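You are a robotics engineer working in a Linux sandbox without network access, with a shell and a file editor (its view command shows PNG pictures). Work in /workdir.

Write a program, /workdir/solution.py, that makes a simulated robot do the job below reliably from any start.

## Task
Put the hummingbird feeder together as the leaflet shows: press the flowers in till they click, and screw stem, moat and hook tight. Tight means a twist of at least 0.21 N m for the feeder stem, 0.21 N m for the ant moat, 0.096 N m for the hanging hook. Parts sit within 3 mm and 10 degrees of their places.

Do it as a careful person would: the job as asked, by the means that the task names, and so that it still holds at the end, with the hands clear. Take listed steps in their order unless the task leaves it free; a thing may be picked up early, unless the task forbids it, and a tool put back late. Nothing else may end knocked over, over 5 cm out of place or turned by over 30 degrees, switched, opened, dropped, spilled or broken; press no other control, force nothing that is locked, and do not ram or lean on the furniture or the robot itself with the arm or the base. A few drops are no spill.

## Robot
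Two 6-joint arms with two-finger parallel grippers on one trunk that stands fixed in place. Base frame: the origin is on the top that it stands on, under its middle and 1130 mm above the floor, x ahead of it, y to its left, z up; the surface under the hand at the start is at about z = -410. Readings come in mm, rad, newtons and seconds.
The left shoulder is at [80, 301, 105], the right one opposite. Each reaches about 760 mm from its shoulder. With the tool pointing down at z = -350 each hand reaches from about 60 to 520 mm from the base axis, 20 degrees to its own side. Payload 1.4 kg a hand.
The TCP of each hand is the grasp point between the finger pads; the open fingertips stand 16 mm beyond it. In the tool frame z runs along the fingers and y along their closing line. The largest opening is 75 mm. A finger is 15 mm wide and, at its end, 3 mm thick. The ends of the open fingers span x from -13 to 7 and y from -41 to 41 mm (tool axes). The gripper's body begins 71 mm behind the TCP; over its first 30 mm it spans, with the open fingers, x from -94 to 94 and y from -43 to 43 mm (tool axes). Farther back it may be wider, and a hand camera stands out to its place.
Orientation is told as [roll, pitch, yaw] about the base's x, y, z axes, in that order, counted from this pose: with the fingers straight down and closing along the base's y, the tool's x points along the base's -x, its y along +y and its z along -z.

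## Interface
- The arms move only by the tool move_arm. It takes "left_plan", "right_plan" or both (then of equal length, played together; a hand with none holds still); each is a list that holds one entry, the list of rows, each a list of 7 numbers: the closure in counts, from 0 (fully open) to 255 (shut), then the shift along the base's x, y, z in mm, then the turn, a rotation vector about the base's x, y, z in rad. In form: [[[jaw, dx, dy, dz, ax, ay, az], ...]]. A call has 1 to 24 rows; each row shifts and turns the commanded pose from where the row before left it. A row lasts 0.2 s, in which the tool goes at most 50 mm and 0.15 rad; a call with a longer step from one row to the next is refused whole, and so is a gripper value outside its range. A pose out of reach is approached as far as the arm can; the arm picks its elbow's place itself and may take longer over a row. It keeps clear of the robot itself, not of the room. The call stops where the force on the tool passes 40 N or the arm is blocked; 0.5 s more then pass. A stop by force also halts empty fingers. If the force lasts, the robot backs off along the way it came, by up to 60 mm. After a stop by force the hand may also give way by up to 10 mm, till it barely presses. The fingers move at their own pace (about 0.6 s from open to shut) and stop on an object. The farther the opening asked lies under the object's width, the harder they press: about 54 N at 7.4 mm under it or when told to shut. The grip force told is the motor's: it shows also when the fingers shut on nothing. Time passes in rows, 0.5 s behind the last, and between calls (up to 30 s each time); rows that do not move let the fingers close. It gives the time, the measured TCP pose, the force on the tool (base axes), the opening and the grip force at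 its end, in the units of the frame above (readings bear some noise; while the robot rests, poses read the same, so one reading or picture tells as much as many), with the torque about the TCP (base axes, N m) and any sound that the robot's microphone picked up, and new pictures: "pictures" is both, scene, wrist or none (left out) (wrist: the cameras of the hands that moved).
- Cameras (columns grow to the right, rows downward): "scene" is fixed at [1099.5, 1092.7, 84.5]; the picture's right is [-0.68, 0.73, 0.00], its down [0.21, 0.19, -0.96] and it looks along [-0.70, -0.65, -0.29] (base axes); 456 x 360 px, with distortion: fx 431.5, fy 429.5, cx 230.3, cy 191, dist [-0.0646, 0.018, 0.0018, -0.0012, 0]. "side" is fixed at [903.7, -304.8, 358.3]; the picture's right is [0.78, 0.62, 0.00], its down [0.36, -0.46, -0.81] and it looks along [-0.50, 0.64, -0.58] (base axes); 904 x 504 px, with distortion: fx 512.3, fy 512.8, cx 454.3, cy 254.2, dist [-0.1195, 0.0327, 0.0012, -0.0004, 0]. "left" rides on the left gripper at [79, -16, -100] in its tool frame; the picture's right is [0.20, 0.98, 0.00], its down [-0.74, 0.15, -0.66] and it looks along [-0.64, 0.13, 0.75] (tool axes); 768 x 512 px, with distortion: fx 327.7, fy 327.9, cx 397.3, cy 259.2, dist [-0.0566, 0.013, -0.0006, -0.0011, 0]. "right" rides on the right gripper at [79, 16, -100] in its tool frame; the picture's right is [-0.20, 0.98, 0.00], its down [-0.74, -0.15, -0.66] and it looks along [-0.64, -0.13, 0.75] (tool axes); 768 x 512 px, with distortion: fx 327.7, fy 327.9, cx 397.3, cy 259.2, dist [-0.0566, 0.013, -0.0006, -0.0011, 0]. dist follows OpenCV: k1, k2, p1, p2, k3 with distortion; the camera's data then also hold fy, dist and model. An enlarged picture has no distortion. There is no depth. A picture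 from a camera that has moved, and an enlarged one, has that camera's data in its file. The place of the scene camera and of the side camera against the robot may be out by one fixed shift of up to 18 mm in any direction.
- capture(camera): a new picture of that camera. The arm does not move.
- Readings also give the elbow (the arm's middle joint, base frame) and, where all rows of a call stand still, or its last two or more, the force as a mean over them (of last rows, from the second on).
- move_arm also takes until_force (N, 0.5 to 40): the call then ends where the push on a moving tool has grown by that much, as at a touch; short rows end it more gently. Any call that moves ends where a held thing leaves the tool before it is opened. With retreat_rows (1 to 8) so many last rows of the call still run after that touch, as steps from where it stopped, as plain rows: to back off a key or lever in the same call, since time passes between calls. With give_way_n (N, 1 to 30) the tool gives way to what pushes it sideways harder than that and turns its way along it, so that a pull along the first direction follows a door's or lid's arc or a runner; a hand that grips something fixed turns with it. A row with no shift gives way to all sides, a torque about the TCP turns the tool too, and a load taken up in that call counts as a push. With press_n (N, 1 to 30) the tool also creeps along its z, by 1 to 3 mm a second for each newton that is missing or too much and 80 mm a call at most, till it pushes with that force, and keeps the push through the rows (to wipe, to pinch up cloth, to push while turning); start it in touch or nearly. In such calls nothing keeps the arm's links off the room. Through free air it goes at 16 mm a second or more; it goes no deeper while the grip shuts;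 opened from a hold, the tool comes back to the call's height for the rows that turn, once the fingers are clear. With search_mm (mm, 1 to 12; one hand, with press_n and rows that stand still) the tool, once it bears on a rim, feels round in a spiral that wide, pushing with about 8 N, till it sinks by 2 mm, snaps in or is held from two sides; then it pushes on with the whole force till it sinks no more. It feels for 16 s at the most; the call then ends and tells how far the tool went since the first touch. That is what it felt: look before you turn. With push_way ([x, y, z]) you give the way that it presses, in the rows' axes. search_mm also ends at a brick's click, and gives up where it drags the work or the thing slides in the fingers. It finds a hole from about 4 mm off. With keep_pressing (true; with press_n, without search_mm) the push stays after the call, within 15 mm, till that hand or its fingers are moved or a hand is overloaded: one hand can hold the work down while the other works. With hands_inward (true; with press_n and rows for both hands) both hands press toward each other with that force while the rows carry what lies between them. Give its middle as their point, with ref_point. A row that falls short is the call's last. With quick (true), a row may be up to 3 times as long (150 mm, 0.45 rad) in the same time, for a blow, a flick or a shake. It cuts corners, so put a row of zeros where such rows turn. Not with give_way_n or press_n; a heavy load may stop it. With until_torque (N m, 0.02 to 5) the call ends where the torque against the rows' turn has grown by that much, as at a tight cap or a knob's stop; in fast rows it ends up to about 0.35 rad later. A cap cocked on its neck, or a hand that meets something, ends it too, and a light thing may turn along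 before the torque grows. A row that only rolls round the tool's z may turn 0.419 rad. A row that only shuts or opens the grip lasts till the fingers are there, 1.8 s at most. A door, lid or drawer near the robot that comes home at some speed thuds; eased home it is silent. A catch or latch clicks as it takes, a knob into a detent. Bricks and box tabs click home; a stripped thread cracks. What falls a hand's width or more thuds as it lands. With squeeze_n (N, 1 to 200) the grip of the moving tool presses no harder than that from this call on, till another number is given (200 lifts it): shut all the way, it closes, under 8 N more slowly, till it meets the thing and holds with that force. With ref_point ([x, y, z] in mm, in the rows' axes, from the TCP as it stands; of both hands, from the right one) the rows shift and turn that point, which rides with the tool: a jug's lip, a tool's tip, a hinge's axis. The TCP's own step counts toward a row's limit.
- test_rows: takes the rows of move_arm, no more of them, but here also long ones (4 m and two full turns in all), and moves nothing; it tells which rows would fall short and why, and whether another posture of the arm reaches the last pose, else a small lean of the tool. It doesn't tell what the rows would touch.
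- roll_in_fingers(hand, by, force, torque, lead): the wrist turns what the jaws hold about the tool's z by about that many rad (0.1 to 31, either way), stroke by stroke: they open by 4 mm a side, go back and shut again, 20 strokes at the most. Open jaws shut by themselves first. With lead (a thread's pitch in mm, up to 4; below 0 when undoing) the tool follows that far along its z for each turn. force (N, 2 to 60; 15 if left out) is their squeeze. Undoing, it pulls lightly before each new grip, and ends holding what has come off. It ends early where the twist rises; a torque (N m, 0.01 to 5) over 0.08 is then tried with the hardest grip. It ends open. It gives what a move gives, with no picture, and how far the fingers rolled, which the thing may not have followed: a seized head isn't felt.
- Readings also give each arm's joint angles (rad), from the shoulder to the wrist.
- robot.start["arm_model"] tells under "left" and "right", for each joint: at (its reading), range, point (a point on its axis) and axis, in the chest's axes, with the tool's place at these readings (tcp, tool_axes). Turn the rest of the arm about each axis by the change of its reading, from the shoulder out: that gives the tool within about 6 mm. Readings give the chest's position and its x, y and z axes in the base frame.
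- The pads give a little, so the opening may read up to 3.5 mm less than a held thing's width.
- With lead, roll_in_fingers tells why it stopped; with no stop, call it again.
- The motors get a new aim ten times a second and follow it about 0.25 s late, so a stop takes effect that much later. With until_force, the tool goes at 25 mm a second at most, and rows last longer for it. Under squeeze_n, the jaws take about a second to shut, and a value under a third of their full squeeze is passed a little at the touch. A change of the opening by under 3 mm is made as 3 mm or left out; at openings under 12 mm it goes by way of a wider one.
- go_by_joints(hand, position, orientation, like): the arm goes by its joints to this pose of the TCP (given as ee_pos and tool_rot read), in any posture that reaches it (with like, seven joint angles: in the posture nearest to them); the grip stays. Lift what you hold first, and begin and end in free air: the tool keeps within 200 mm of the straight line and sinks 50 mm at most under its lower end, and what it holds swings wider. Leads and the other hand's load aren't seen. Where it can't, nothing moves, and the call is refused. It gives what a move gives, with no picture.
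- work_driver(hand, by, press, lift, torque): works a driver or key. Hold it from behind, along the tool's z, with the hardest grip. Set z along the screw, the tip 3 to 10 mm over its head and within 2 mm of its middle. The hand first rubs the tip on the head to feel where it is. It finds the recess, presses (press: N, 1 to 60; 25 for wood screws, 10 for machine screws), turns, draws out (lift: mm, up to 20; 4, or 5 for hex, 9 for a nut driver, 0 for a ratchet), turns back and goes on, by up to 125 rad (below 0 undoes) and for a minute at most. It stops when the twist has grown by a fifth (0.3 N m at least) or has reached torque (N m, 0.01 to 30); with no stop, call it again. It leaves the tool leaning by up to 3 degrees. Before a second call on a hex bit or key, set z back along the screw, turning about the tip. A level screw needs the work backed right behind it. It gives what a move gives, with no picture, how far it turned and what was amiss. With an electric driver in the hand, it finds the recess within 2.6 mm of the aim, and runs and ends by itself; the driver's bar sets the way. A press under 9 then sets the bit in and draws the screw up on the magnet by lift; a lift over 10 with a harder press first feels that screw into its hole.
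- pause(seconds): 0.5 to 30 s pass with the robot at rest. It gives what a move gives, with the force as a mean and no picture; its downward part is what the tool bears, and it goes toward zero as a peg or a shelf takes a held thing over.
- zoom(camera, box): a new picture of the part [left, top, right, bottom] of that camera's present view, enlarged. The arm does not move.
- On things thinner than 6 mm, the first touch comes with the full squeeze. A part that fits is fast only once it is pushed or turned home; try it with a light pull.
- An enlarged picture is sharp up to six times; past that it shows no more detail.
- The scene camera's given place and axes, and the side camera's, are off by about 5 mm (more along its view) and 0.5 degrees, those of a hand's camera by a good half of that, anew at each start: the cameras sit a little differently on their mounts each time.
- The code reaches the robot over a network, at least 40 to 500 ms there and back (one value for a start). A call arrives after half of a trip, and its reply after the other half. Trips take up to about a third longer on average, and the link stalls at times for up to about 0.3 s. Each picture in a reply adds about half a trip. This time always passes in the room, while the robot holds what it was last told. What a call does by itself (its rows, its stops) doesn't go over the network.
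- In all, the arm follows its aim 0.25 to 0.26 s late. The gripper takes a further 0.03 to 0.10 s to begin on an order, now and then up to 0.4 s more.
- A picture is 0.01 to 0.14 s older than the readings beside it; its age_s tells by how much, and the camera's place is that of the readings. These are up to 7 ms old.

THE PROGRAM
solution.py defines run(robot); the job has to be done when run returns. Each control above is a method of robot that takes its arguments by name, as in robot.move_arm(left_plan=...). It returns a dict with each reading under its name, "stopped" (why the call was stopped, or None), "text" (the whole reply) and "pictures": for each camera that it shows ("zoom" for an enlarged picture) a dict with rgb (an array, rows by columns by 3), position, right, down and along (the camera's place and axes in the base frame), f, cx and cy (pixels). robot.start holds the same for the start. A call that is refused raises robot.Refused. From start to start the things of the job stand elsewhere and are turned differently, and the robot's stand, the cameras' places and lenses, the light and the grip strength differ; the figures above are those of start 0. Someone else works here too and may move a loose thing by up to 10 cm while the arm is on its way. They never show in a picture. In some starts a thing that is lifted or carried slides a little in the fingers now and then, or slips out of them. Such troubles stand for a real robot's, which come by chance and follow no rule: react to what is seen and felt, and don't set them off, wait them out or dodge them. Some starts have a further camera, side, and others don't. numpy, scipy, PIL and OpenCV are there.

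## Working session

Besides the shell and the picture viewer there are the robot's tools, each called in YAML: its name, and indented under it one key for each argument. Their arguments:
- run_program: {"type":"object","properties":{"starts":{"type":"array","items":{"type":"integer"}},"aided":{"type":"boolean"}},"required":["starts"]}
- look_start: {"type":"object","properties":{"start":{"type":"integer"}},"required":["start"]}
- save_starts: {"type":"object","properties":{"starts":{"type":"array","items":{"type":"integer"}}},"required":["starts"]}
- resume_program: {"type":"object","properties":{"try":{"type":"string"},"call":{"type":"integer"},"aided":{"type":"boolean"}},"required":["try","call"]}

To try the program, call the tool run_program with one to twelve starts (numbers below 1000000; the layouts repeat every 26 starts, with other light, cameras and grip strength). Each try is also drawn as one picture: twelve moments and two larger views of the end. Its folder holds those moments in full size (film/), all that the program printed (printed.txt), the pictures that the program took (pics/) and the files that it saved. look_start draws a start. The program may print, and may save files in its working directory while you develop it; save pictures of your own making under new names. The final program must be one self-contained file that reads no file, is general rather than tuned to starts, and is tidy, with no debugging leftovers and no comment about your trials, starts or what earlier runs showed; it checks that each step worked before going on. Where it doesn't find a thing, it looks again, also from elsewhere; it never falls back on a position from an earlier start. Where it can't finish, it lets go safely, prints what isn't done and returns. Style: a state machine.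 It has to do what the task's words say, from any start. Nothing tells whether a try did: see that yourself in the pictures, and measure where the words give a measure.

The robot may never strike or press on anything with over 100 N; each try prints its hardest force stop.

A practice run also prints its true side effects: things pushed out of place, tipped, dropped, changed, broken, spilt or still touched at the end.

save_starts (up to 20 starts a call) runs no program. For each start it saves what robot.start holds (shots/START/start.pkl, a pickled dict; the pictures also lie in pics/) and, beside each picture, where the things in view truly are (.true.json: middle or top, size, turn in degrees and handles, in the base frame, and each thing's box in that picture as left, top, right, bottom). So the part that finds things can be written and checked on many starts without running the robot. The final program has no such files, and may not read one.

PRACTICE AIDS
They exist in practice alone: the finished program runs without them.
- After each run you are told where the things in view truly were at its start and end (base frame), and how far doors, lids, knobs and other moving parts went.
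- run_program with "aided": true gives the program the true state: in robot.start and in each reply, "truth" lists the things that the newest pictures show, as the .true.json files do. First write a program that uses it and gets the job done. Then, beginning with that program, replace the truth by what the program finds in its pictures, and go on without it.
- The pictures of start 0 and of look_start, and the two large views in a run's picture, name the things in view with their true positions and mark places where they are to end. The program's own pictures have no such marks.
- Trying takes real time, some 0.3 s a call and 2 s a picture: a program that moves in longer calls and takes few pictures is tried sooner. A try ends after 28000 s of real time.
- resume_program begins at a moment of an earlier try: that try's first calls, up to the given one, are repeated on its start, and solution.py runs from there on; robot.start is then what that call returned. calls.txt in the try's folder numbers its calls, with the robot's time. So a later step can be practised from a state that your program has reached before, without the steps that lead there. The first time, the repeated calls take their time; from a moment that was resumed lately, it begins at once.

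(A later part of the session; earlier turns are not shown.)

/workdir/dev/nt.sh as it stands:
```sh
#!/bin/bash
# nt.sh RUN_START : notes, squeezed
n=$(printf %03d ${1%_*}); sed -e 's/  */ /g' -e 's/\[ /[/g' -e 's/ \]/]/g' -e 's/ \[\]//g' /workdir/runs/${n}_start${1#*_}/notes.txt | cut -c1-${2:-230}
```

```bash
cd /workdir/dev; cat p90_job.py
```

```text
# ---------------------------------------------------------------- the job

State = enum.Enum("State", "SURVEY CHOOSE SEEK APPROACH GRASP CARRY INSERT PRESS RELEASE SCREW "
                           "TIGHTEN CHECK RECOVER FINISH GIVE_UP END")

SETBACKS = 7                               # how many a step may meet with
STROKE = 1.7                               # how far the hand rolls to either side, in rad
# Where to try next (mm along and across the heading) when a part does not go in.
PROBES = [(0, 0), (0, 0), (1.3, 0), (-1.3, 0), (0, 1.3), (0, -1.3), (2.5, 0.6), (-2.5, -0.6)]


class Job:
    """The state machine. Each state is a method that returns the next state."""

    def __init__(self, robot):
        self.robot = robot
        self.hand = Hand(robot)
        self.bench = None
        self.steps = list(STEPS)
        self.ports = list(PORTS)
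        self.part = None                   # the part that the step is about
        self.seat = None                   # how it sits in the fingers, while it is carried
        self.grasp_at = None
        self.turned = None                 # how far it has been screwed, once it is on its stud
        self.idle_twists = []
        self.seated = False
        self.setbacks = 0
        self.complaint = ""

    def run(self):
        park_right_arm(self.robot)
        state = State.SURVEY
        while state is not State.END:
            note("==", state.name, self.part and self.part.kind)
            try:
                state = getattr(self, state.name.lower())()
            except (Setback, self.robot.Refused) as setback:
                note("SETBACK", setback)
                self.complaint = str(setback)
                self.setbacks += 1
                if state in (State.FINISH, State.GIVE_UP):
                    state = State.END
                else:
                    state = State.RECOVER if self.setbacks <= SETBACKS else State.GIVE_UP
        if self.steps:
            print(f"Not done: {', '.join(step.kind for step in self.steps)} ({self.complaint}).")
        else:
            print("The feeder is put together.")

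    # ------------------------------------------------ helpers

    @property
    def step(self):
        return self.steps[0]

    @property
    def grip(self):
        return GRIPS[self.step.kind]

    @property
    def holding(self):
        return self.hand.closure > 250 and -4 < self.hand.opening - self.grip.width < 3 \
            and self.hand.opening > 1.2

    def place(self, height):
        """Where the part's foot belongs when it is at a height over the dish's."""
        feeder = self.bench.feeder
        if self.step.kind != "flower":
            return feeder[0].pose(UP * height)
        cover = next(part for part in feeder if part.kind == "cover")
        return cover.pose(self.ports[0]) + UP * (height - self.step.entry)

    def travel(self, pose):
        """Takes the hand, with what it carries, to a pose in free air."""
        hand = self.hand
        if hand.off(pose.shifted(UP * (hand.pose.p[2] - pose.p[2]))) > 12:
            load = self.seat and Part(self.part.kind, self.seat)
            room = Room(hand, self.bench.things, hand.opening, load)
            hand.go(room.route(pose.shifted(UP * 9), self.bench.floor))
        hand.come_down(pose)

    def see_held(self, view):
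        """Learns how the part sits in the fingers.

        A picture hardly tells its depth in them, so that is kept unless it has plainly slid.
        """
        self.feel_held()
        part, tool, best = self.part, self.hand.pose, None
        spin = 0.1 if part.kind in ("flower", "cover") else 0.01
        for slack, shift, tilt in ((3, np.array([1.5, 1.5, 0.05]), 0.012), (12, 8.0, 0.15)):
            if best is None or best.share < 0.8:
                part.pose = tool @ self.seat
                result = fit(view, [part], self.bench.things, slack, shift, tilt, spin)
                note("   held", slack, result.share, (tool @ self.seat).step_to(result.pose)[:3], np.degrees((tool @ self.seat).step_to(result.pose)[3:5]), truth(part), result.pose.p - UP * TABLE_Z)
                if best is None or result.share > best.share + 0.12:
                    best = result
        if best.good:
            self.seat = tool.inverse @ best.pose
        part.pose = tool @ self.seat

    def feel_held(self):
        if not self.holding:
            raise Setback(f"the {self.part.kind} has slipped out of the fingers")

    def roll(self, first, last, stride, lead=0.0):
        """The postures that roll the upright hand about the part from one heading to another."""
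        headings = np.linspace(first, last, int(abs(last - first) / stride) + 2)
        return self.hand.through(self.hand.goal, [
            grasp_pose(self.part, heading, 0).shifted(UP * lead * (heading - first) / 2 / np.pi)
            for heading in headings])

    def stroke_ends(self):
        """The heading of the hand now, and at the start and at the end of a stroke."""
        outward = self.hand.bearing(self.part.pose.p)
        start = STROKE
        if self.part.kind == "hook":
            start -= (outward + STROKE - self.part.pose.spin) % np.pi
        return (outward + wrap(heading_of(self.hand.pose) - outward), outward + start,
                outward - STROKE + 0.06)

    def let_go(self):
        self.hand.relax()
        self.hand.set_opening(self.grip.opening)
        self.seat = None

    def lift(self, height):
        """Takes the hand straight up, by less if the arm does not reach so high."""
        hand = self.hand
        for rise in np.arange(height, 0, -10):
            path = hand.line(hand.goal, hand.pose.shifted(UP * rise), 10)
            if path:
                return hand.go(path + path[-1:])

    def get_clear(self):
        if self.bench:
            self.lift(min(60, self.bench.top + 80 - self.hand.pose.p[2]))

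    # ------------------------------------------------ states

    def survey(self):
        self.bench = Bench(*survey(self.hand))
        note("bench", [(p.kind, truth(p)) for p in self.bench.things], [p.kind for p in self.bench.unseen])
        return State.CHOOSE

    def choose(self):
        """Picks the part for the next step."""
        if not self.steps:
            return State.FINISH
        parts = [part for part in self.bench.loose if part.kind == self.step.kind]
        if not parts:
            return State.SEEK
        self.part = min(parts, key=lambda part: part.pose.p[0])
        return State.APPROACH

    def seek(self):
        """Looks over the whole table again, each time from other places."""
        hand, views = self.hand, []
        for bearing, distance, *rest in OVERVIEW:
            outlook = (bearing + 7 * (-1) ** self.setbacks, distance + 12 * self.setbacks, *rest)
            self.travel(outlook_pose(hand, outlook))
            views.append(hand.look())
        self.bench.seek(views)
        if not any(part.kind == self.step.kind for part in self.bench.loose):
            raise Setback(f"the {self.step.kind} is not in sight")
        return State.CHOOSE

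    def approach(self):
        """Brings the open hand over the part, looking at it from high up and then from close by."""
        hand, bench, part = self.hand, self.bench, self.part
        hand.set_opening(self.grip.opening)
        rise, pose = 80, None
        for _ in range(6):
            if rise == 80 or pose is None:
                room = Room(hand, but(bench.things, part), self.grip.opening)
                pose = best_posture(hand, room, grasp_choices(hand, part))
                if pose is None:
                    raise Setback(f"the hand cannot get at the {part.kind}")
            self.travel(pose.shifted(UP * rise))
            before, view = part.pose, hand.look()
            if part not in bench.see_loose(view, before.p):
                bench.lose(part)
                raise Setback(f"the {part.kind} is not where it was")
            if part.kind == "hook":
                find_spin(hand.look_closer(view, part.middle, 40), part)
            shift = part.pose.p - before.p
            note("look", rise, shift, np.degrees(part.pose.spin), "yaw", np.degrees(wrap(heading_of(pose) - hand.bearing(pose.p))), "tilt", np.degrees(np.arcsin(-pose.R[2, 0])), truth(part))
            askew = part.kind == "hook" and abs(wrap(heading_of(pose) - part.pose.spin, np.pi)) > 0.65
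            if np.linalg.norm(shift) > (25 if rise == 80 else 6) or (askew and rise < 80):
                rise = 80
            elif rise == 80:
                rise, pose = 25, None
            else:
                self.grasp_at = pose.shifted(shift)
                return State.GRASP
        raise Setback(f"the {part.kind} does not keep its place")

    def grasp(self):
        """Takes the part, lifts it and sees how it sits in the fingers."""
        hand, part = self.hand, self.part
        hand.settle(self.grasp_at.shifted(UP * 11), 1.2)
        hand.move(self.grasp_at, 4)
        note("at grasp", hand.pose.step_to(self.grasp_at)[:3], truth(part))
        hand.set_opening(0)
        note("closed", hand.opening, truth(part))
        if not self.holding:
            raise Setback(f"the fingers missed the {part.kind}")
        if part.kind == "cover":
            part.show_ports()
        if part.kind == "hook":
            part.pose = Pose(part.pose.p, turn(UP * heading_of(hand.pose)))
        self.seat = hand.pose.inverse @ part.pose
        self.seat.p[1] = self.grasp_at.inverse(part.pose.p)[1]      # the jaws have centred it
        self.bench.loose.remove(part)
        self.lift(45)
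        self.see_held(hand.look())
        return State.CARRY

    def carry(self):
        """Brings the part over its place and finds the feeder there."""
        hand, bench, step = self.hand, self.bench, self.step
        near = [part for part in bench.things if step.kind != "flower" or part.kind != "cover"]
        room = Room(hand, near, self.grip.width + 8)
        for _ in range(4):
            place = self.place(step.home)
            pose = best_posture(hand, room, place_choices(hand, self.seat, Pose(place)))
            if pose is None:
                raise Setback(f"the hand cannot bring the {step.kind} to its place")
            self.travel(pose.shifted(UP * (bench.top + 22 - place[2])))
            view = hand.look()
            self.see_held(view)
            if not bench.see_feeder(view, [self.part]):
                raise Setback("the feeder is not where it was")
            if np.linalg.norm(self.place(step.home) - place) < 15:
                return State.INSERT
        raise Setback("the feeder does not keep its place")

    def insert(self):
        """Lowers the part till it bears, and tries again close by if it did not go in."""
        hand, bench, step, part = self.hand, self.bench, self.step, self.part
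        upright = part.pose.levelled().R
        heading = turn(UP * heading_of(hand.pose))
        hand.sounds = ""

        def tool(height, probe=(0, 0)):
            return Pose(self.place(height) + heading @ [*probe, 0], upright) @ self.seat.inverse

        for probe in PROBES:
            hand.come_down(tool(step.entry + 9))
            view, before = hand.look(), self.place(0)
            self.see_held(view)
            if not bench.see_feeder(view, [part]) or np.linalg.norm(self.place(0) - before) > 10:
                return State.CARRY
            if part.radius < 30:
                view = hand.look_closer(view, self.place(step.entry + 4), 20)
                bench.see_feeder(view, [part], close=True)
            hand.settle(tool(step.entry + 2, probe), 0.6)
            for height in np.linspace(step.entry - 2.5, step.rest - 4, int(step.entry - step.rest) // 4 + 2):
                hand.move(tool(height, probe), 2)
                part.pose = hand.pose @ self.seat
                reached = part.pose.p[2] - self.place(0)[2]
                note("  lower", probe, height, part.pose.p - self.place(0), truth(part), hand.sounds)
                if reached > height + 2.3:
                    break
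            self.feel_held()
            if step.rest - 5 < reached < min(step.rest + 3.5, (step.rest + step.entry) / 2):
                return State.PRESS if step.kind == "flower" else State.RELEASE
            hand.relax()
            if abs(reached - step.entry) < 6:      # it bore on the rim, which tells its depth
                self.seat = hand.pose.inverse @ part.pose.shifted(UP * 0.8 * (step.entry - reached))
        raise Setback(f"the {part.kind} does not go in")

    def press(self):
        """Presses a flower in till it clicks."""
        hand = self.hand
        hand.relax()
        joints = hand.joints
        for force in (10, 15, 20, 25, 30, 34, 38, 48):
            if "snap" not in hand.sounds:
                hand.follow([joints] * 3, press=force)
                note("  press", force, (hand.pose @ self.seat).p - self.place(0), truth(self.part), hand.sounds)
        hand.follow([joints] * 2)
        if "snap" not in hand.sounds:
            raise Setback("the flower does not click")
        return State.RELEASE

    def release(self):
        """Leaves the part on the feeder."""
        part = self.part
        part.pose = Pose(self.place(self.step.rest), part.pose.levelled().R)
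        self.let_go()
        self.bench.feeder.append(part)
        self.lift(45)
        if not self.step.twist:
            return State.CHECK
        self.turned, self.seated, self.idle_twists = 0.0, False, []
        return State.SCREW

    def screw(self):
        """Takes a new grip on the part and turns it by one stroke, or till it meets its seat."""
        hand, part = self.hand, self.part
        to_go = 2 * np.pi * (self.step.rest - self.step.home) / PITCH - self.turned
        if to_go < -6 * np.pi:
            raise Setback(f"the {part.kind} does not come to its seat")
        now, start, end = self.stroke_ends()
        pose = grasp_pose(part, start, 0)
        if hand.pose.p[2] > pose.p[2] + 15:
            self.travel(pose.shifted(UP * 40))
        else:
            hand.go(self.roll(now, start, 0.135))
            hand.come_down(pose)
        view, before = hand.look(), part.pose.p
        if not self.bench.see_feeder(view) or np.linalg.norm(part.pose.p - before) > 10:
            raise Setback("the feeder is not where it was")
        self.bench.see_feeder(hand.look_closer(view, part.pose(UP * self.grip.z), 30), close=True)
        pose = grasp_pose(part, start, 0)
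        hand.settle(pose, 1.0)
        hand.set_opening(0)
        note("regrip", hand.opening, hand.pose.step_to(pose)[:3], truth(part))
        if not self.holding:
            raise Setback(f"the fingers missed the {part.kind}")
        if self.seated:
            return State.TIGHTEN
        path = self.roll(start, end, 0.075 if to_go > 2.2 * np.pi else 0.05, PITCH)
        if not path:
            raise Setback("the hand cannot roll that far")
        hand.follow(path[:1] * 2, press=16, until_force=5)
        hand.follow(path[:1] * 2, press=16)
        for first in range(0, len(path), 24):
            if not self.seated:
                self.seated = not hand.follow(path[first:first + 24], press=16, until_torque=0.1)
                self.idle_twists += [] if self.seated else [hand.twist]
                note("  stroke", self.seated, hand.twist, (hand.pose(PAD_END) - part.pose(UP * self.grip.z)), np.degrees(hand.pose.axis[:2]), truth(part), truth(self.bench.feeder[0]), hand.sounds)
        self.turned += start - self.stroke_ends()[0]
        hand.relax()
        part.pose = Pose(part.pose.p - UP * PITCH * (start - self.stroke_ends()[0]) / 2 / np.pi,
                         turn(UP * heading_of(hand.pose)))
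        if self.seated:
            return State.TIGHTEN
        self.let_go()
        return State.SCREW

    def tighten(self):
        """Bears down, so that the dish does not turn along, and twists till it is tight."""
        hand, step = self.hand, self.step
        idle = np.clip(np.median(self.idle_twists or [0.05]), 0.02, 0.15)
        now, _, end = self.stroke_ends()
        path, twists = self.roll(now, min(now, max(end - 0.1, now - 0.9)), 0.025), []
        if not path:
            raise Setback("the hand cannot roll that far")
        hand.follow(path[:1] * 2, press=16)
        for joints in path:
            hand.follow([joints] * 2, press=30)
            twists.append(hand.twist - idle)
            note("  tighten", twists[-1], (hand.joints - hand.aim)[5] * 1000, truth(self.part), truth(self.bench.feeder[0]), hand.sounds)
            twist = np.median(twists[-5:]) if len(twists) >= 5 else 0.0
            if twist > step.twist + 0.07 or (len(twists) >= 9 and twist < 0.04):
                break
        self.turned += now - self.stroke_ends()[0]
        hand.follow([hand.joints] * 2, press=30)
        hand.follow([hand.goal] * 2)
        self.part.pose = Pose(self.part.pose.p, turn(UP * heading_of(hand.pose)))
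        self.let_go()
        if "crack" in hand.sounds:
            self.complaint = f"the thread of the {step.kind} has cracked"
            return State.GIVE_UP
        if twist <= step.twist + 0.07:
            self.seated = len(twists) < 9 or twist >= 0.04
            return State.SCREW
        note("tight after", self.turned / 2 / np.pi, "idle", idle)
        self.lift(45)
        return State.CHECK

    def check(self):
        """Sees whether the part is at its place, and ticks the step off."""
        hand, bench, step, part = self.hand, self.bench, self.step, self.part
        part.pose = Pose(self.place(step.home), part.pose.R)
        for rise in (0, 30):
            self.lift(rise)
            view = hand.look()
            bench.see_feeder(view)
            trial = copy.copy(part)
            result = measure(view, trial, but(bench.things, part), 0, 0.05, 0.03)
            note("check", result.share, trial.pose.p - part.pose.p, np.degrees(trial.pose.axis[:2]), spot(view, [part], 3)[1], truth(part), truth(bench.feeder[0]))
            if result.good:
                break
        else:
            if spot(view, [part], 3)[1] < 0.1 and not step.twist:
                bench.lose(part)
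                raise Setback(f"the {part.kind} is not on the feeder")
        if part.kind == "ring":
            part.pose = trial.pose.levelled()
        if part.kind == "flower":
            part.pose = Pose(part.pose.p, trial.pose.levelled().R)
            self.ports.pop(0)
        self.steps.pop(0)
        self.part, self.turned, self.setbacks = None, None, 0
        return State.CHOOSE

    def recover(self):
        """Gets clear after a setback and takes the step up again."""
        self.hand.relax()
        if self.bench is None:
            return State.SURVEY
        if self.seat and self.holding:
            self.get_clear()
            return State.CARRY
        if self.seat:
            note("LOST", truth(self.part), self.hand.pose.p - UP * TABLE_Z)
            self.bench.lose(self.part)
        self.let_go()
        self.get_clear()
        return State.CHOOSE if self.turned is None else State.SCREW

    def finish(self):
        self.travel(outlook_pose(self.hand, OVERVIEW[0]))
        return State.END

    def give_up(self):
        self.let_go()
        self.get_clear()
        return State.END


def run(robot):
    Job(robot).run()
```

```bash
cd /workdir/dev; cat d00_dev.py dv.py dv9.py mk.sh pics.py prof.py; ./nt.sh 22_12
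```

```text
import pickle,traceback,time,sys,base64,zlib
np.set_printoptions(precision=2,suppress=True,linewidth=200)
NOTES=[];CALLS=[]
def note(*a):
    t=f"[{len(CALLS)}] "+" ".join(f"{x:.2f}" if isinstance(x,float) else str(x) for x in a);NOTES.append(t)
    if ECHO: print(t)
ECHO=False
def slim(r):
    r=dict(r)
    if r.get('pictures'): r['pictures']={k:dict(v,rgb=None) for k,v in r['pictures'].items()}
    return r
RESUME=None
def fatten(r):
    r=dict(r)
    if r.get('pictures'): r['pictures']={k:dict(v,rgb=(cv2.imread(v['rgb']) if isinstance(v['rgb'],str) else cv2.imdecode(np.frombuffer(v['rgb'],np.uint8),1))[:,:,::-1].copy()) for k,v in r['pictures'].items()}
    return r
def load_calls(d):
    import glob,os
    st,calls,*parent=pickle.load(open(d+'/calls.pkl','rb'))
    if parent:
        k=0
        if parent[0]:
            st,old=load_calls('/workdir/runs/'+parent[0][0]);k=parent[0][1];calls[:k]=old[:k]
        else:
            for c,v in st['pictures'].items(): v['rgb']=d+'/pics/000_%s.png'%c
        F=[f for f in sorted(glob.glob(d+'/pics/*.png'),key=lambda f:int(os.path.basename(f).split('_')[0])) if not os.path.basename(f).startswith('000_')]
        P=[v for c in calls[k:] for v in c[2].get('pictures',{}).values()]
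        assert len(F)==len(P),(len(F),len(P))
        for f,v in zip(F,P): v['rgb']=f
    return st,calls
class Spy:
    def __init__(s,robot):
        s.robot=robot;s.start=robot.start;s.Refused=robot.Refused;s.old=[]
        if RESUME and not getattr(type(robot),'replay',0):
            st,calls=load_calls('/workdir/runs/'+RESUME[0]);s.start=fatten(st);s.old=calls[:RESUME[1]]
        s.truth=s.start.get('truth')
    def __getattr__(s,name):
        def call(**k):
            if len(CALLS)<len(s.old):
                n,kk,r=s.old[len(CALLS)];r=fatten(r)
                if n!=name or kk!=k: NOTES.append('[%d] DIFFERS'%len(CALLS))
                k=kk
            else: r=getattr(s.robot,name)(**k)
            CALLS.append((name,k,slim(r)))
            if r.get('truth'): s.truth=r['truth'];TRUTH.clear();TRUTH.update(enumerate(r['truth']))
            odd=[l[:150] for l in r.get('text','').split('\n') if (l.startswith(('stopped','heard')) or 'out of reach' in l) and 'as much as was asked' not in l]
            if odd: note('!',odd)
            return r
        return call
def spied(fn):
    def run(robot):
        spy=Spy(robot)
        try: fn(spy)
        except Exception: note(traceback.format_exc());print(NOTES[-1][-1200:])
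        if not getattr(type(robot),'replay',0):
            import resource;note('cpu',time.process_time(),'MB',resource.getrusage(0).ru_maxrss//1000);pickle.dump((slim(spy.start),CALLS,RESUME),open('calls.pkl','wb'));open('notes.txt','w').write("\n".join(NOTES)+"\n")
    return run
TRUTH={}
def truth(part):
    T=[t for t in TRUTH.values() if t['name'].split()[-1]==('port' if part.kind=='flower' else part.kind)]
    if not T: return ''
    t=min(T,key=lambda t:np.linalg.norm(np.array(t['centre'][:2])-part.pose.p[:2]))
    return "T(%d %d z%d y%d t%d)"%(*t['centre'][:2],np.mean(t['foot_top_z'])+410-(59 if part.kind=='hook' else part.height)/2+0.5,t['yaw'],t['tilt'])
run=spied(run)

del STEPS[9:]
run=spied(run)
#!/bin/bash
cd /workdir/dev; cat p[0-9][0-9]_*.py d00_dev.py "$@" > ../solution.py
"""python pics.py RUN cols width call[:x0,y0,x1,y1] ... : sheet of the pictures of these calls (1-based); without calls lists them"""
from replay import *
r=Rep(sys.argv[1])
if len(sys.argv)<3: print([(i+1,list(c[2]['pictures'])[0][0]) for i,c in enumerate(r.calls) if c[2].get('pictures')]);sys.exit()
ims=[];L=[]
for a in sys.argv[4:]:
    n,*b=a.split(':');im=list(fat(r.calls[int(n)-1][2])['pictures'].values())[0]['rgb']
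    if b: x0,y0,x1,y1=map(int,b[0].split(','));im=im[y0:y1,x0:x1]
    ims.append(im);L.append(n)
sheet(ims,'s1',int(sys.argv[2]),int(sys.argv[3]),L)
import sys,pickle,numpy as np,re,collections,os
n,s=sys.argv[1].split('_');d='/workdir/runs/%03d_start%s/'%(int(n),s)
L=[l.split() for l in open(d+'calls.txt')]
L=[l for l in L if l and l[0].isdigit()]
T=[0]+[float(l[1]) for l in L]
notes=open(d+'notes.txt').read().split('\n')
marks=[(int(m.group(1)),m.group(2),m.group(3)) for m in (re.match(r'\[(\d+)\] == (\w+) (\w+)',n) for n in notes) if m]
tot=collections.defaultdict(lambda:np.zeros(4))
for (a,s,k),(b,_,_) in zip(marks,marks[1:]+[(len(L),0,0)]):
    tot[s+(' '+k if s=='SCREW' else '')]+=[T[b]-T[a],b-a,sum(l[3] in('capture','zoom') for l in L[a:b]),1]
for s,v in tot.items(): print(s,'time %.0f calls %d pics %d n %d'%tuple(v))
print(T[-1])
[1] == SURVEY None
[46] survey [1, 2, 3, 4, 3, 6, 3, 3, 3, 4, 6, 4, 6, 3, 1] 12 3.39
[46] survey [1, 2, 3, 4, 3, 6, 2, 1, 3, 4, 6, 4, 5, 3, 1] 12 1.75
[46] bench [('dish', 'T(315 332 z0 y92 t0)'), ('ring', 'T(289 139 z0 y95 t0)'), ('guard', 'T(479 132 z0 y74 t0)'), ('cover', 'T(305 503 z0 y83 t0)'), ('shade', 'T(372 689 z0 y107 t0)'), ('moat', 'T(499 -13 z0 y59 t0)'), ('stem', '
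[46] == CHOOSE None
[46] == APPROACH ring
[50] down [-1.85 1.25 -0.5] [0. 0. 0. 0. 0. 0.] [-1. 1. -1. -1. -1. -1.]
[51] look 80 [-0.04 -1.79 1.34] -24.12 yaw -38.72 tilt -0.00 T(289 139 z0 y95 t0)
[53] down [0.7 1.5 0.39] [1. 0. 2. -1. 2. -1.] [-1. 1. -1. -0.6 -1. -1.]
[54] look 25 [1.05 2.18 0.66] -24.58 yaw 26.68 tilt -0.00 T(289 139 z0 y95 t0)
[54] == GRASP ring
[55] down [1.08 -1.57 -0.52] [0. 0. 2. 0. 2. -2.] [-1. 1. -1. 1. -1. -1.]
[56] down [0.16 -0.43 -0.12] [0. 1. -0. -1. 1. -0.] [-1. 1. -1. 1. -1. -1.]
[57] at grasp [-0.75 0.86 -2.55] T(289 139 z0 y95 t0)
[58] closed 2.70 T(292 136 z0 y93 t0)
[59] ! ['stopped in row 6 (left hand): the held thing left the tool; the commanded pose is now the measured one']
[59] SETBACK the arm was stopped on its way
[59] == RECOVER ring
[60] LOST T(289 134 z0 y92 t0) [264.03 53.91 65.95]
[63] == CHOOSE ring
[63] == SEEK ring
[64] ! ['stopped in row 12 (left hand): the force on the tool passed its limit at 41 N (the readings are from after the stop); the commanded pose is now the me']
[64] SETBACK the arm was stopped on its way
[64] == RECOVER ring
[67] == CHOOSE ring
[67] == SEEK ring
[69] down [10.44 -6.77 0.77] [0. 0. 0. 0. 0. 0.] [-1. 1. 1. -1. -1. -1.]
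[72] down [11.19 -6.34 1.11] [0. 0. 0. 0. 0. 0.] [-1. 1. 1. -1. -1. -1.]
[75] down [11.98 -6.61 1.52] [0. 0. 0. 0. 0. 0.] [-1. 1. 1. -1. -1. -1.]
[78] down [10.93 -5.41 0.8] [0. 0. 0. 0. 0. 0.] [-1. 1. 1. -1. -1. -1.]
[81] down [9.35 -6.82 0.01] [0. 0. 0. 0. 0. 0.] [-1. 1. 1. -1. -1. -1.]
[82] == CHOOSE ring
[82] == APPROACH ring
[86] down [8.02 -4.76 1.4] [0. 0. 0. 0. 0. 0.] [-1. 1. -1. -1. -1. -1.]
[87] look 80 [0.1 -1.88 0.68] -26.92 yaw -9.50 tilt -0.00 T(289 134 z0 y92 t0)
[88] down [6.62 -5.17 0.66] [0. 0. 0. 0. 0. 0.] [-1. 1. -1. -0.8 -1. -1.]
[89] look 25 [-0.71 0.4 0.57] -26.86 yaw -8.44 tilt -0.00 T(289 134 z0 y92 t0)
[89] == GRASP ring
[90] down [8.03 -5.68 0.57] [0. 0. 0. 0. 0. 0.] [-1. 1. -1. -0.2 -1. -1.]
[91] down [8.42 -5.85 1.2] [0. 0. 0. 0. 0. 0.] [-1. 1. -1. -0.2 -1. -1.]
[92] down [6.55 -5.34 0.2] [0. 0. 0. 0. 0. 0.] [-1. 1. -1. -0.2 -1. -1.]
[93] down [8.33 -5.47 0.72] [0. 0. 0. 0. 0. 0.] [-1. 1. -1. -0.2 -1. -1.]
[94] at grasp [8.45 -5.56 0.38] T(289 134 z0 y92 t0)
[95] closed 2.70 T(286 137 z0 y89 t0)
[97] held 3 0.62 [-3.03 2.06 0.03] [-1.46 0.86] T(272 144 z43 y89 t3) [282.14 138.43 44.35]
[97] held 12 0.71 [-3.12 2.68 1.42] [-0.85 1.4] T(272 144 z43 y89 t3) [282.05 139.04 45.75]
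[97] == CARRY ring
[99] down [7.85 -8.63 1.13] [0. 0. 0. 0. 0. 0.] [-1. 1. -1. -1. -1. -1.]
[100] held 3 0.83 [-0.34 0.46 0.] [0.98 0.75] T(302 340 z83 y123 t3) [313.11 338. 82.48]
[100] feeder 0 False 1 0.74 245 [1.91 0.31 -0.] 0.00 T(315 332 z0 y92 t0)
[100] == INSERT ring
[101] down [7.76 -7.61 0.61] [0. 0. 0. 0. 0. 0.] [-1. 1. -1. -1. -1. -1.]
[102] held 3 0.77 [-0.07 -0.02 0.] [0.16 0.02] T(305 340 z43 y122 t2) [314.86 336.79 42.01]
[102] held 12 0.77 [-0.19 -0.01 0.19] [0.31 0.07] T(305 340 z43 y122 t2) [314.74 336.8 42.19]
[102] feeder 0 False 1 0.75 232 [0.12 -0.23 0.] 0.00 T(315 332 z0 y92 t0)
[103] down [6.9 -7.58 1.53] [0. 0. 0. 0. 0. 0.] [-1. 1. -1. -1. -1. -1.]
[104] down [8.06 -7.17 1.45] [0. 0. 0. 0. 0. 0.] [-1. 1. -1. -1. -1. -1.]
[105] down [7.45 -7.15 1.49] [0. 0. 0. 0. 0. 0.] [-1. 1. -1. -1. -1. -1.]
[106] down [8.75 -7.08 1.19] [0. 0. 0. 0. 0. 0.] [-1. 1. -1. -1. -1. -1.]
[107] lower (0, 0) 31.50 [-8.1 8.38 31.39] T(307 340 z35 y122 t1) 
[108] lower (0, 0) 28.00 [-8.07 7.31 28.81] T(307 340 z36 y122 t3) 
[109] lower (0, 0) 24.50 [-7.8 7.7 26.66] T(307 341 z36 y122 t5) 
[110] lower (0, 0) 21.00 [-5.56 7.72 21.62] T(309 341 z33 y122 t6) 
[111] lower (0, 0) 17.50 [-4.66 6.79 19.8] T(310 340 z32 y122 t7) 
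[112] lower (0, 0) 14.00 [-4.47 6.11 16.73] T(310 340 z31 y122 t9) 
[112] == RELEASE ring
[115] == CHECK ring
[116] feeder 0 False 1 0.54 289 [-3.91 0.88 -0.01] -0.00 T(312 333 z0 y93 t0)
[116] check 0.00 [0. 0. 0.] [-0. -0.] 0.03 T(308 344 z29 y121 t19) T(312 333 z0 y93 t0)
[118] feeder 0 False 1 0.68 319 [0.12 0.12 -0.] -0.00 T(312 333 z0 y93 t0)
[118] check 0.00 [0. 0. 0.] [-0. -0.] 0.12 T(308 344 z29 y121 t19) T(312 333 z0 y93 t0)
[118] == CHOOSE None
[118] == APPROACH guard
[121] down [7.76 -4.57 -0.61] [0. 0. 0. 0. 0. 0.] [-1. 1. -1. -0.9 -1. -1.]
[122] look 80 [-0.83 -0.49 -0.35] 0.00 yaw 104.88 tilt -0.00 T(479 132 z0 y74 t0)
[123] down [9.54 -5.73 -0.65] [0. 0. 0. 0. 0. 0.] [-1. 1. -1. 1. -1. -1.]
[124] look 25 [0.46 -0.08 -0.27] -0.00 yaw 104.88 tilt -0.00 T(479 132 z0 y74 t0)
[124] == GRASP guard
[125] down [10.41 -6.09 -0.97] [0. 0. 0. 0. 0. 0.] [-1. 1. -1. 1. -1. -1.]
[126] down [11.06 -6.9 0.36] [0. 0. 0. 0. 0. 0.] [-1. 1. -1. 1. -1. -1.]
[127] down [10.72 -6.37 -1.4] [0. 0. 0. 0. 0. 0.] [-1. 1. -1. 1. -1. -1.]
[128] down [8.91 -6.56 -1.4] [0. 0. 0. 0. 0. 0.] [-1. 1. -1. 1. -1. -1.]
[129] at grasp [3.91 -6.66 -7.47] T(483 130 z0 y74 t0)
[130] closed 0.00 T(483 129 z0 y76 t0)
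[130] SETBACK the fingers missed the guard
[130] == RECOVER guard
[134] == CHOOSE guard
[134] == APPROACH guard
[137] down [9.53 -4.65 -0.41] [0. 0. 0. 0. 0. 0.] [-1. 1. -1. -0.9 -1. -1.]
[138] look 80 [13.75 -5.28 0.25] -0.00 yaw 104.88 tilt -0.00 T(493 126 z0 y75 t0)
[141] down [9.04 -3.96 -0.03] [0. 0. 0. 0. 0. 0.] [-1. 1. -1. 1. -1. -1.]
[142] look 25 [1.08 -1.2 -0.03] -0.00 yaw 0.00 tilt 15.00 T(493 126 z0 y75 t0)
[142] == GRASP guard
[143] down [9.44 -6.14 0.02] [0. 0. 0. 0. 0. 0.] [-1. 1. -1. 1. -1. -1.]
[144] down [9.92 -6.03 0.39] [0. 0. 0. 0. 0. 0.] [-1. 1. -1. 1. -1. -1.]
[145] down [10.93 -6.56 0.37] [0. 0. 0. 0. 0. 0.] [-1. 1. -1. 1. -1. -1.]
[146] down [10.85 -6.65 -0.13] [0. 0. 0. 0. 0. 0.] [-1. 1. -1. 1. -1. -1.]
[147] at grasp [7.51 -5.18 -1.67] T(493 126 z0 y75 t0)
[148] closed 0.00 T(684 57 z-170 y-116 t29)
[148] SETBACK the fingers missed the guard
[148] == RECOVER guard
[149] ! ['heard: thud, thud']
[152] ! ['stopped in row 7 (left hand): the arm was blocked; the commanded pose is now the measured one']
[152] SETBACK the arm was stopped on its way
[152] == RECOVER guard
[156] == CHOOSE guard
[156] == APPROACH guard
[159] down [-3.84 3.19 -1.52] [0. 0. 0. 0. 0. 0.] [-1. 1. -1. -1. -1. -1.]
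[160] SETBACK the guard is not where it was
[160] == RECOVER guard
[164] == CHOOSE guard
[164] == SEEK guard
[166] down [-1.3 0.98 0.2] [1. -2. 9. -4. 2. 1.] [-1. 1. 1. -1. -1. -1.]
[169] down [-2.54 2.19 -0.02] [2. -5. 12. -7. 2. 2.] [-1. 1. 1. -1. -1. -1.]
[172] down [-3.1 1.78 -0.75] [1. -6. 12. -6. 3. 1.] [-1. 1. 1. -1. -1. -1.]
[175] down [-2.96 1.41 -1.49] [-1. -5. 12. -4. 2. -4.] [-1. 1. 1. -1. -1. -1.]
[178] down [-1.9 0.93 -0.68] [-4. -3. 12. -4. 3. -6.] [-1. 1. 1. -1. -1. -1.]
[179] SETBACK the guard is not in sight
[179] == RECOVER guard
[182] == CHOOSE guard
[182] == SEEK guard
[185] down [-4.22 -1.56 -0.56] [-6. -1. 9. -1. 2. -8.] [-1. 1. 1. -1. -1. -1.]
[188] down [-2.74 -0.57 0.85] [-1. -4. 12. -6. 0. -3.] [-1. 1. 1. -1. -1. -1.]
[191] down [-3.08 1.68 -1.] [2. -6. 12. -6. 1. -1.] [-1. 1. 1. -1. -1. -1.]
[192] SETBACK the arm has no way there
[192] == RECOVER guard
[195] == CHOOSE guard
[195] == SEEK guard
[197] down [-3.5 1.65 -1.87] [1. -7. 12. -7. 2. -3.] [-1. 1. 1. -1. -1. -1.]
[200] down [-2.9 1.83 -0.61] [2. -7. 12. -8. 1. -0.] [-1. 1. 1. -1. -1. -1.]
[203] down [-3.15 1.62 -1.2] [2. -8. 12. -8. 2. -1.] [-1. 1. 1. -1. -1. -1.]
[204] SETBACK the arm has no way there
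[204] == RECOVER guard
[207] == CHOOSE guard
[207] == SEEK guard
[209] down [-4.55 1.55 -1.01] [-0. -7. 12. -7. 1. -2.] [-1. 1. 1. -1. -1. -1.]
[212] down [-4.9 3.17 -3.33] [3. -10. 12. -10. 1. 1.] [-1. 1. 1. -1. -1. -1.]
[215] down [-4.34 3.05 -1.8] [3. -9. 12. -10. 0. 2.] [-1. 1. 1. -1. -1. -1.]
[216] SETBACK the arm has no way there
[216] == GIVE_UP guard
[218] cpu 36.21 MB 326
```

```bash
cd /workdir; ls runs/022_start12 runs/022_start12/film; sed -n 55,70p runs/022_start12/calls.txt; cat dev/replay.py | head -60; cat dev/tl.py
```

```text
runs/022_start12:
calls.pkl
calls.txt
film
film.png
notes.txt
pics
printed.txt
solution.py

runs/022_start12/film:
00_0s.png
01_19s.png
02_45s.png
03_64s.png
04_110s.png
05_134s.png
06_166s.png
07_201s.png
08_252s.png
09_301s.png
10_374s.png
11_423s.png
55 124.7 s move_arm
56 127.3 s move_arm
57 128.8 s move_arm
58 129.9 s move_arm
59 131.8 s move_arm
60 133.0 s move_arm
61 134.1 s move_arm
62 135.3 s move_arm
63 137.6 s move_arm
64 140.6 s move_arm
65 141.8 s move_arm
66 142.9 s move_arm
67 143.8 s move_arm
68 146.7 s move_arm
69 149.3 s move_arm
70 149.5 s capture
"""python replay.py RUN : runs ../solution.py against the recorded replies"""
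from tl import *
import sys
_G={};exec('import cv2,numpy as np\n'+open('/workdir/dev/d00_dev.py').read(),_G);fat=_G['fatten'];load_calls=_G['load_calls']
class End(BaseException): pass
class Rep:
    replay=1
    class Refused(Exception): pass
    def __init__(s,n,stop=None):
        st,s.calls=load_calls(rundir(n));s.start=fat(st);s.i=0;s.stop=stop
    def __getattr__(s,name):
        def call(**k):
            if s.i>=len(s.calls) or s.i==s.stop: raise End('end')
            n,kk,r=s.calls[s.i];s.i+=1
            if n!=name or kk.get('pictures')!=k.get('pictures'): raise End(f'diverged at {s.i}: {n} vs {name}')
            return fat(r)
        return call
if __name__=='__main__':
    G={};exec(open(sys.argv[2] if len(sys.argv)>2 else '/workdir/solution.py').read(),G);G['ECHO']=True
    try: G['run'](Rep(sys.argv[1]))
    except End as e: print(e)
import pickle,cv2,numpy as np,glob
def rundir(n): return sorted(glob.glob(f"/workdir/runs/{n:03d}_*" if isinstance(n,int) else "/workdir/runs/%03d_start%s"%(int(n.split("_")[0]),n.split("_")[1])))[0]
def load(n):
    L=pickle.load(open(rundir(n)+'/log.pkl','rb'))
    for t,r in L:
        for v in r.get('pictures',{}).values():
            if isinstance(v['rgb'],bytes): v['rgb']=cv2.imdecode(np.frombuffer(v['rgb'],np.uint8),1)[:,:,::-1].copy()
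    return L
def pic(r): return list(r['pictures'].values())[0]
def sheet(ims,name,cols=3,w=None,labels=None):
    w=w or ims[0].shape[1];h=int(round(w*ims[0].shape[0]/ims[0].shape[1]))
    out=[]
    for i,im in enumerate(ims):
        s=min(w/im.shape[1],h/im.shape[0]);im=cv2.resize(np.ascontiguousarray(im[:,:,::-1]),None,fx=s,fy=s,interpolation=cv2.INTER_AREA if s<1 else cv2.INTER_CUBIC)[:h,:w]
        o=np.zeros((h,w,3),np.uint8);o[:im.shape[0],:im.shape[1]]=im
        if labels: cv2.putText(o,str(labels[i]),(4,16),0,0.5,(0,0,0),3);cv2.putText(o,str(labels[i]),(4,16),0,0.5,(0,255,255),1)
        out.append(o)
    while len(out)%cols: out.append(out[0]*0)
    cv2.imwrite('/workdir/pics/'+name+'.png',np.vstack([np.hstack(out[i:i+cols]) for i in range(0,len(out),cols)]))
```

```bash
cd /workdir; for s in 1 2 3 4 5 6 7 8 9 10 11; do echo "--- $s"; dev/nt.sh 22_$s 200 | grep -E "SETBACK|LOST|! \[|cpu|DIFF" | grep -v "heard: snap'" ; done
```

```text
--- 1
[404] cpu 46.00 MB 326
--- 2
[381] cpu 42.25 MB 326
--- 3
[438] cpu 46.30 MB 326
--- 4
[432] cpu 45.90 MB 326
--- 5
[381] cpu 45.71 MB 326
--- 6
[420] cpu 45.60 MB 326
--- 7
[436] cpu 46.35 MB 326
--- 8
[404] cpu 43.65 MB 326
--- 9
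[407] cpu 44.03 MB 326
--- 10
[390] cpu 44.00 MB 326
--- 11
[408] cpu 44.95 MB 326
```

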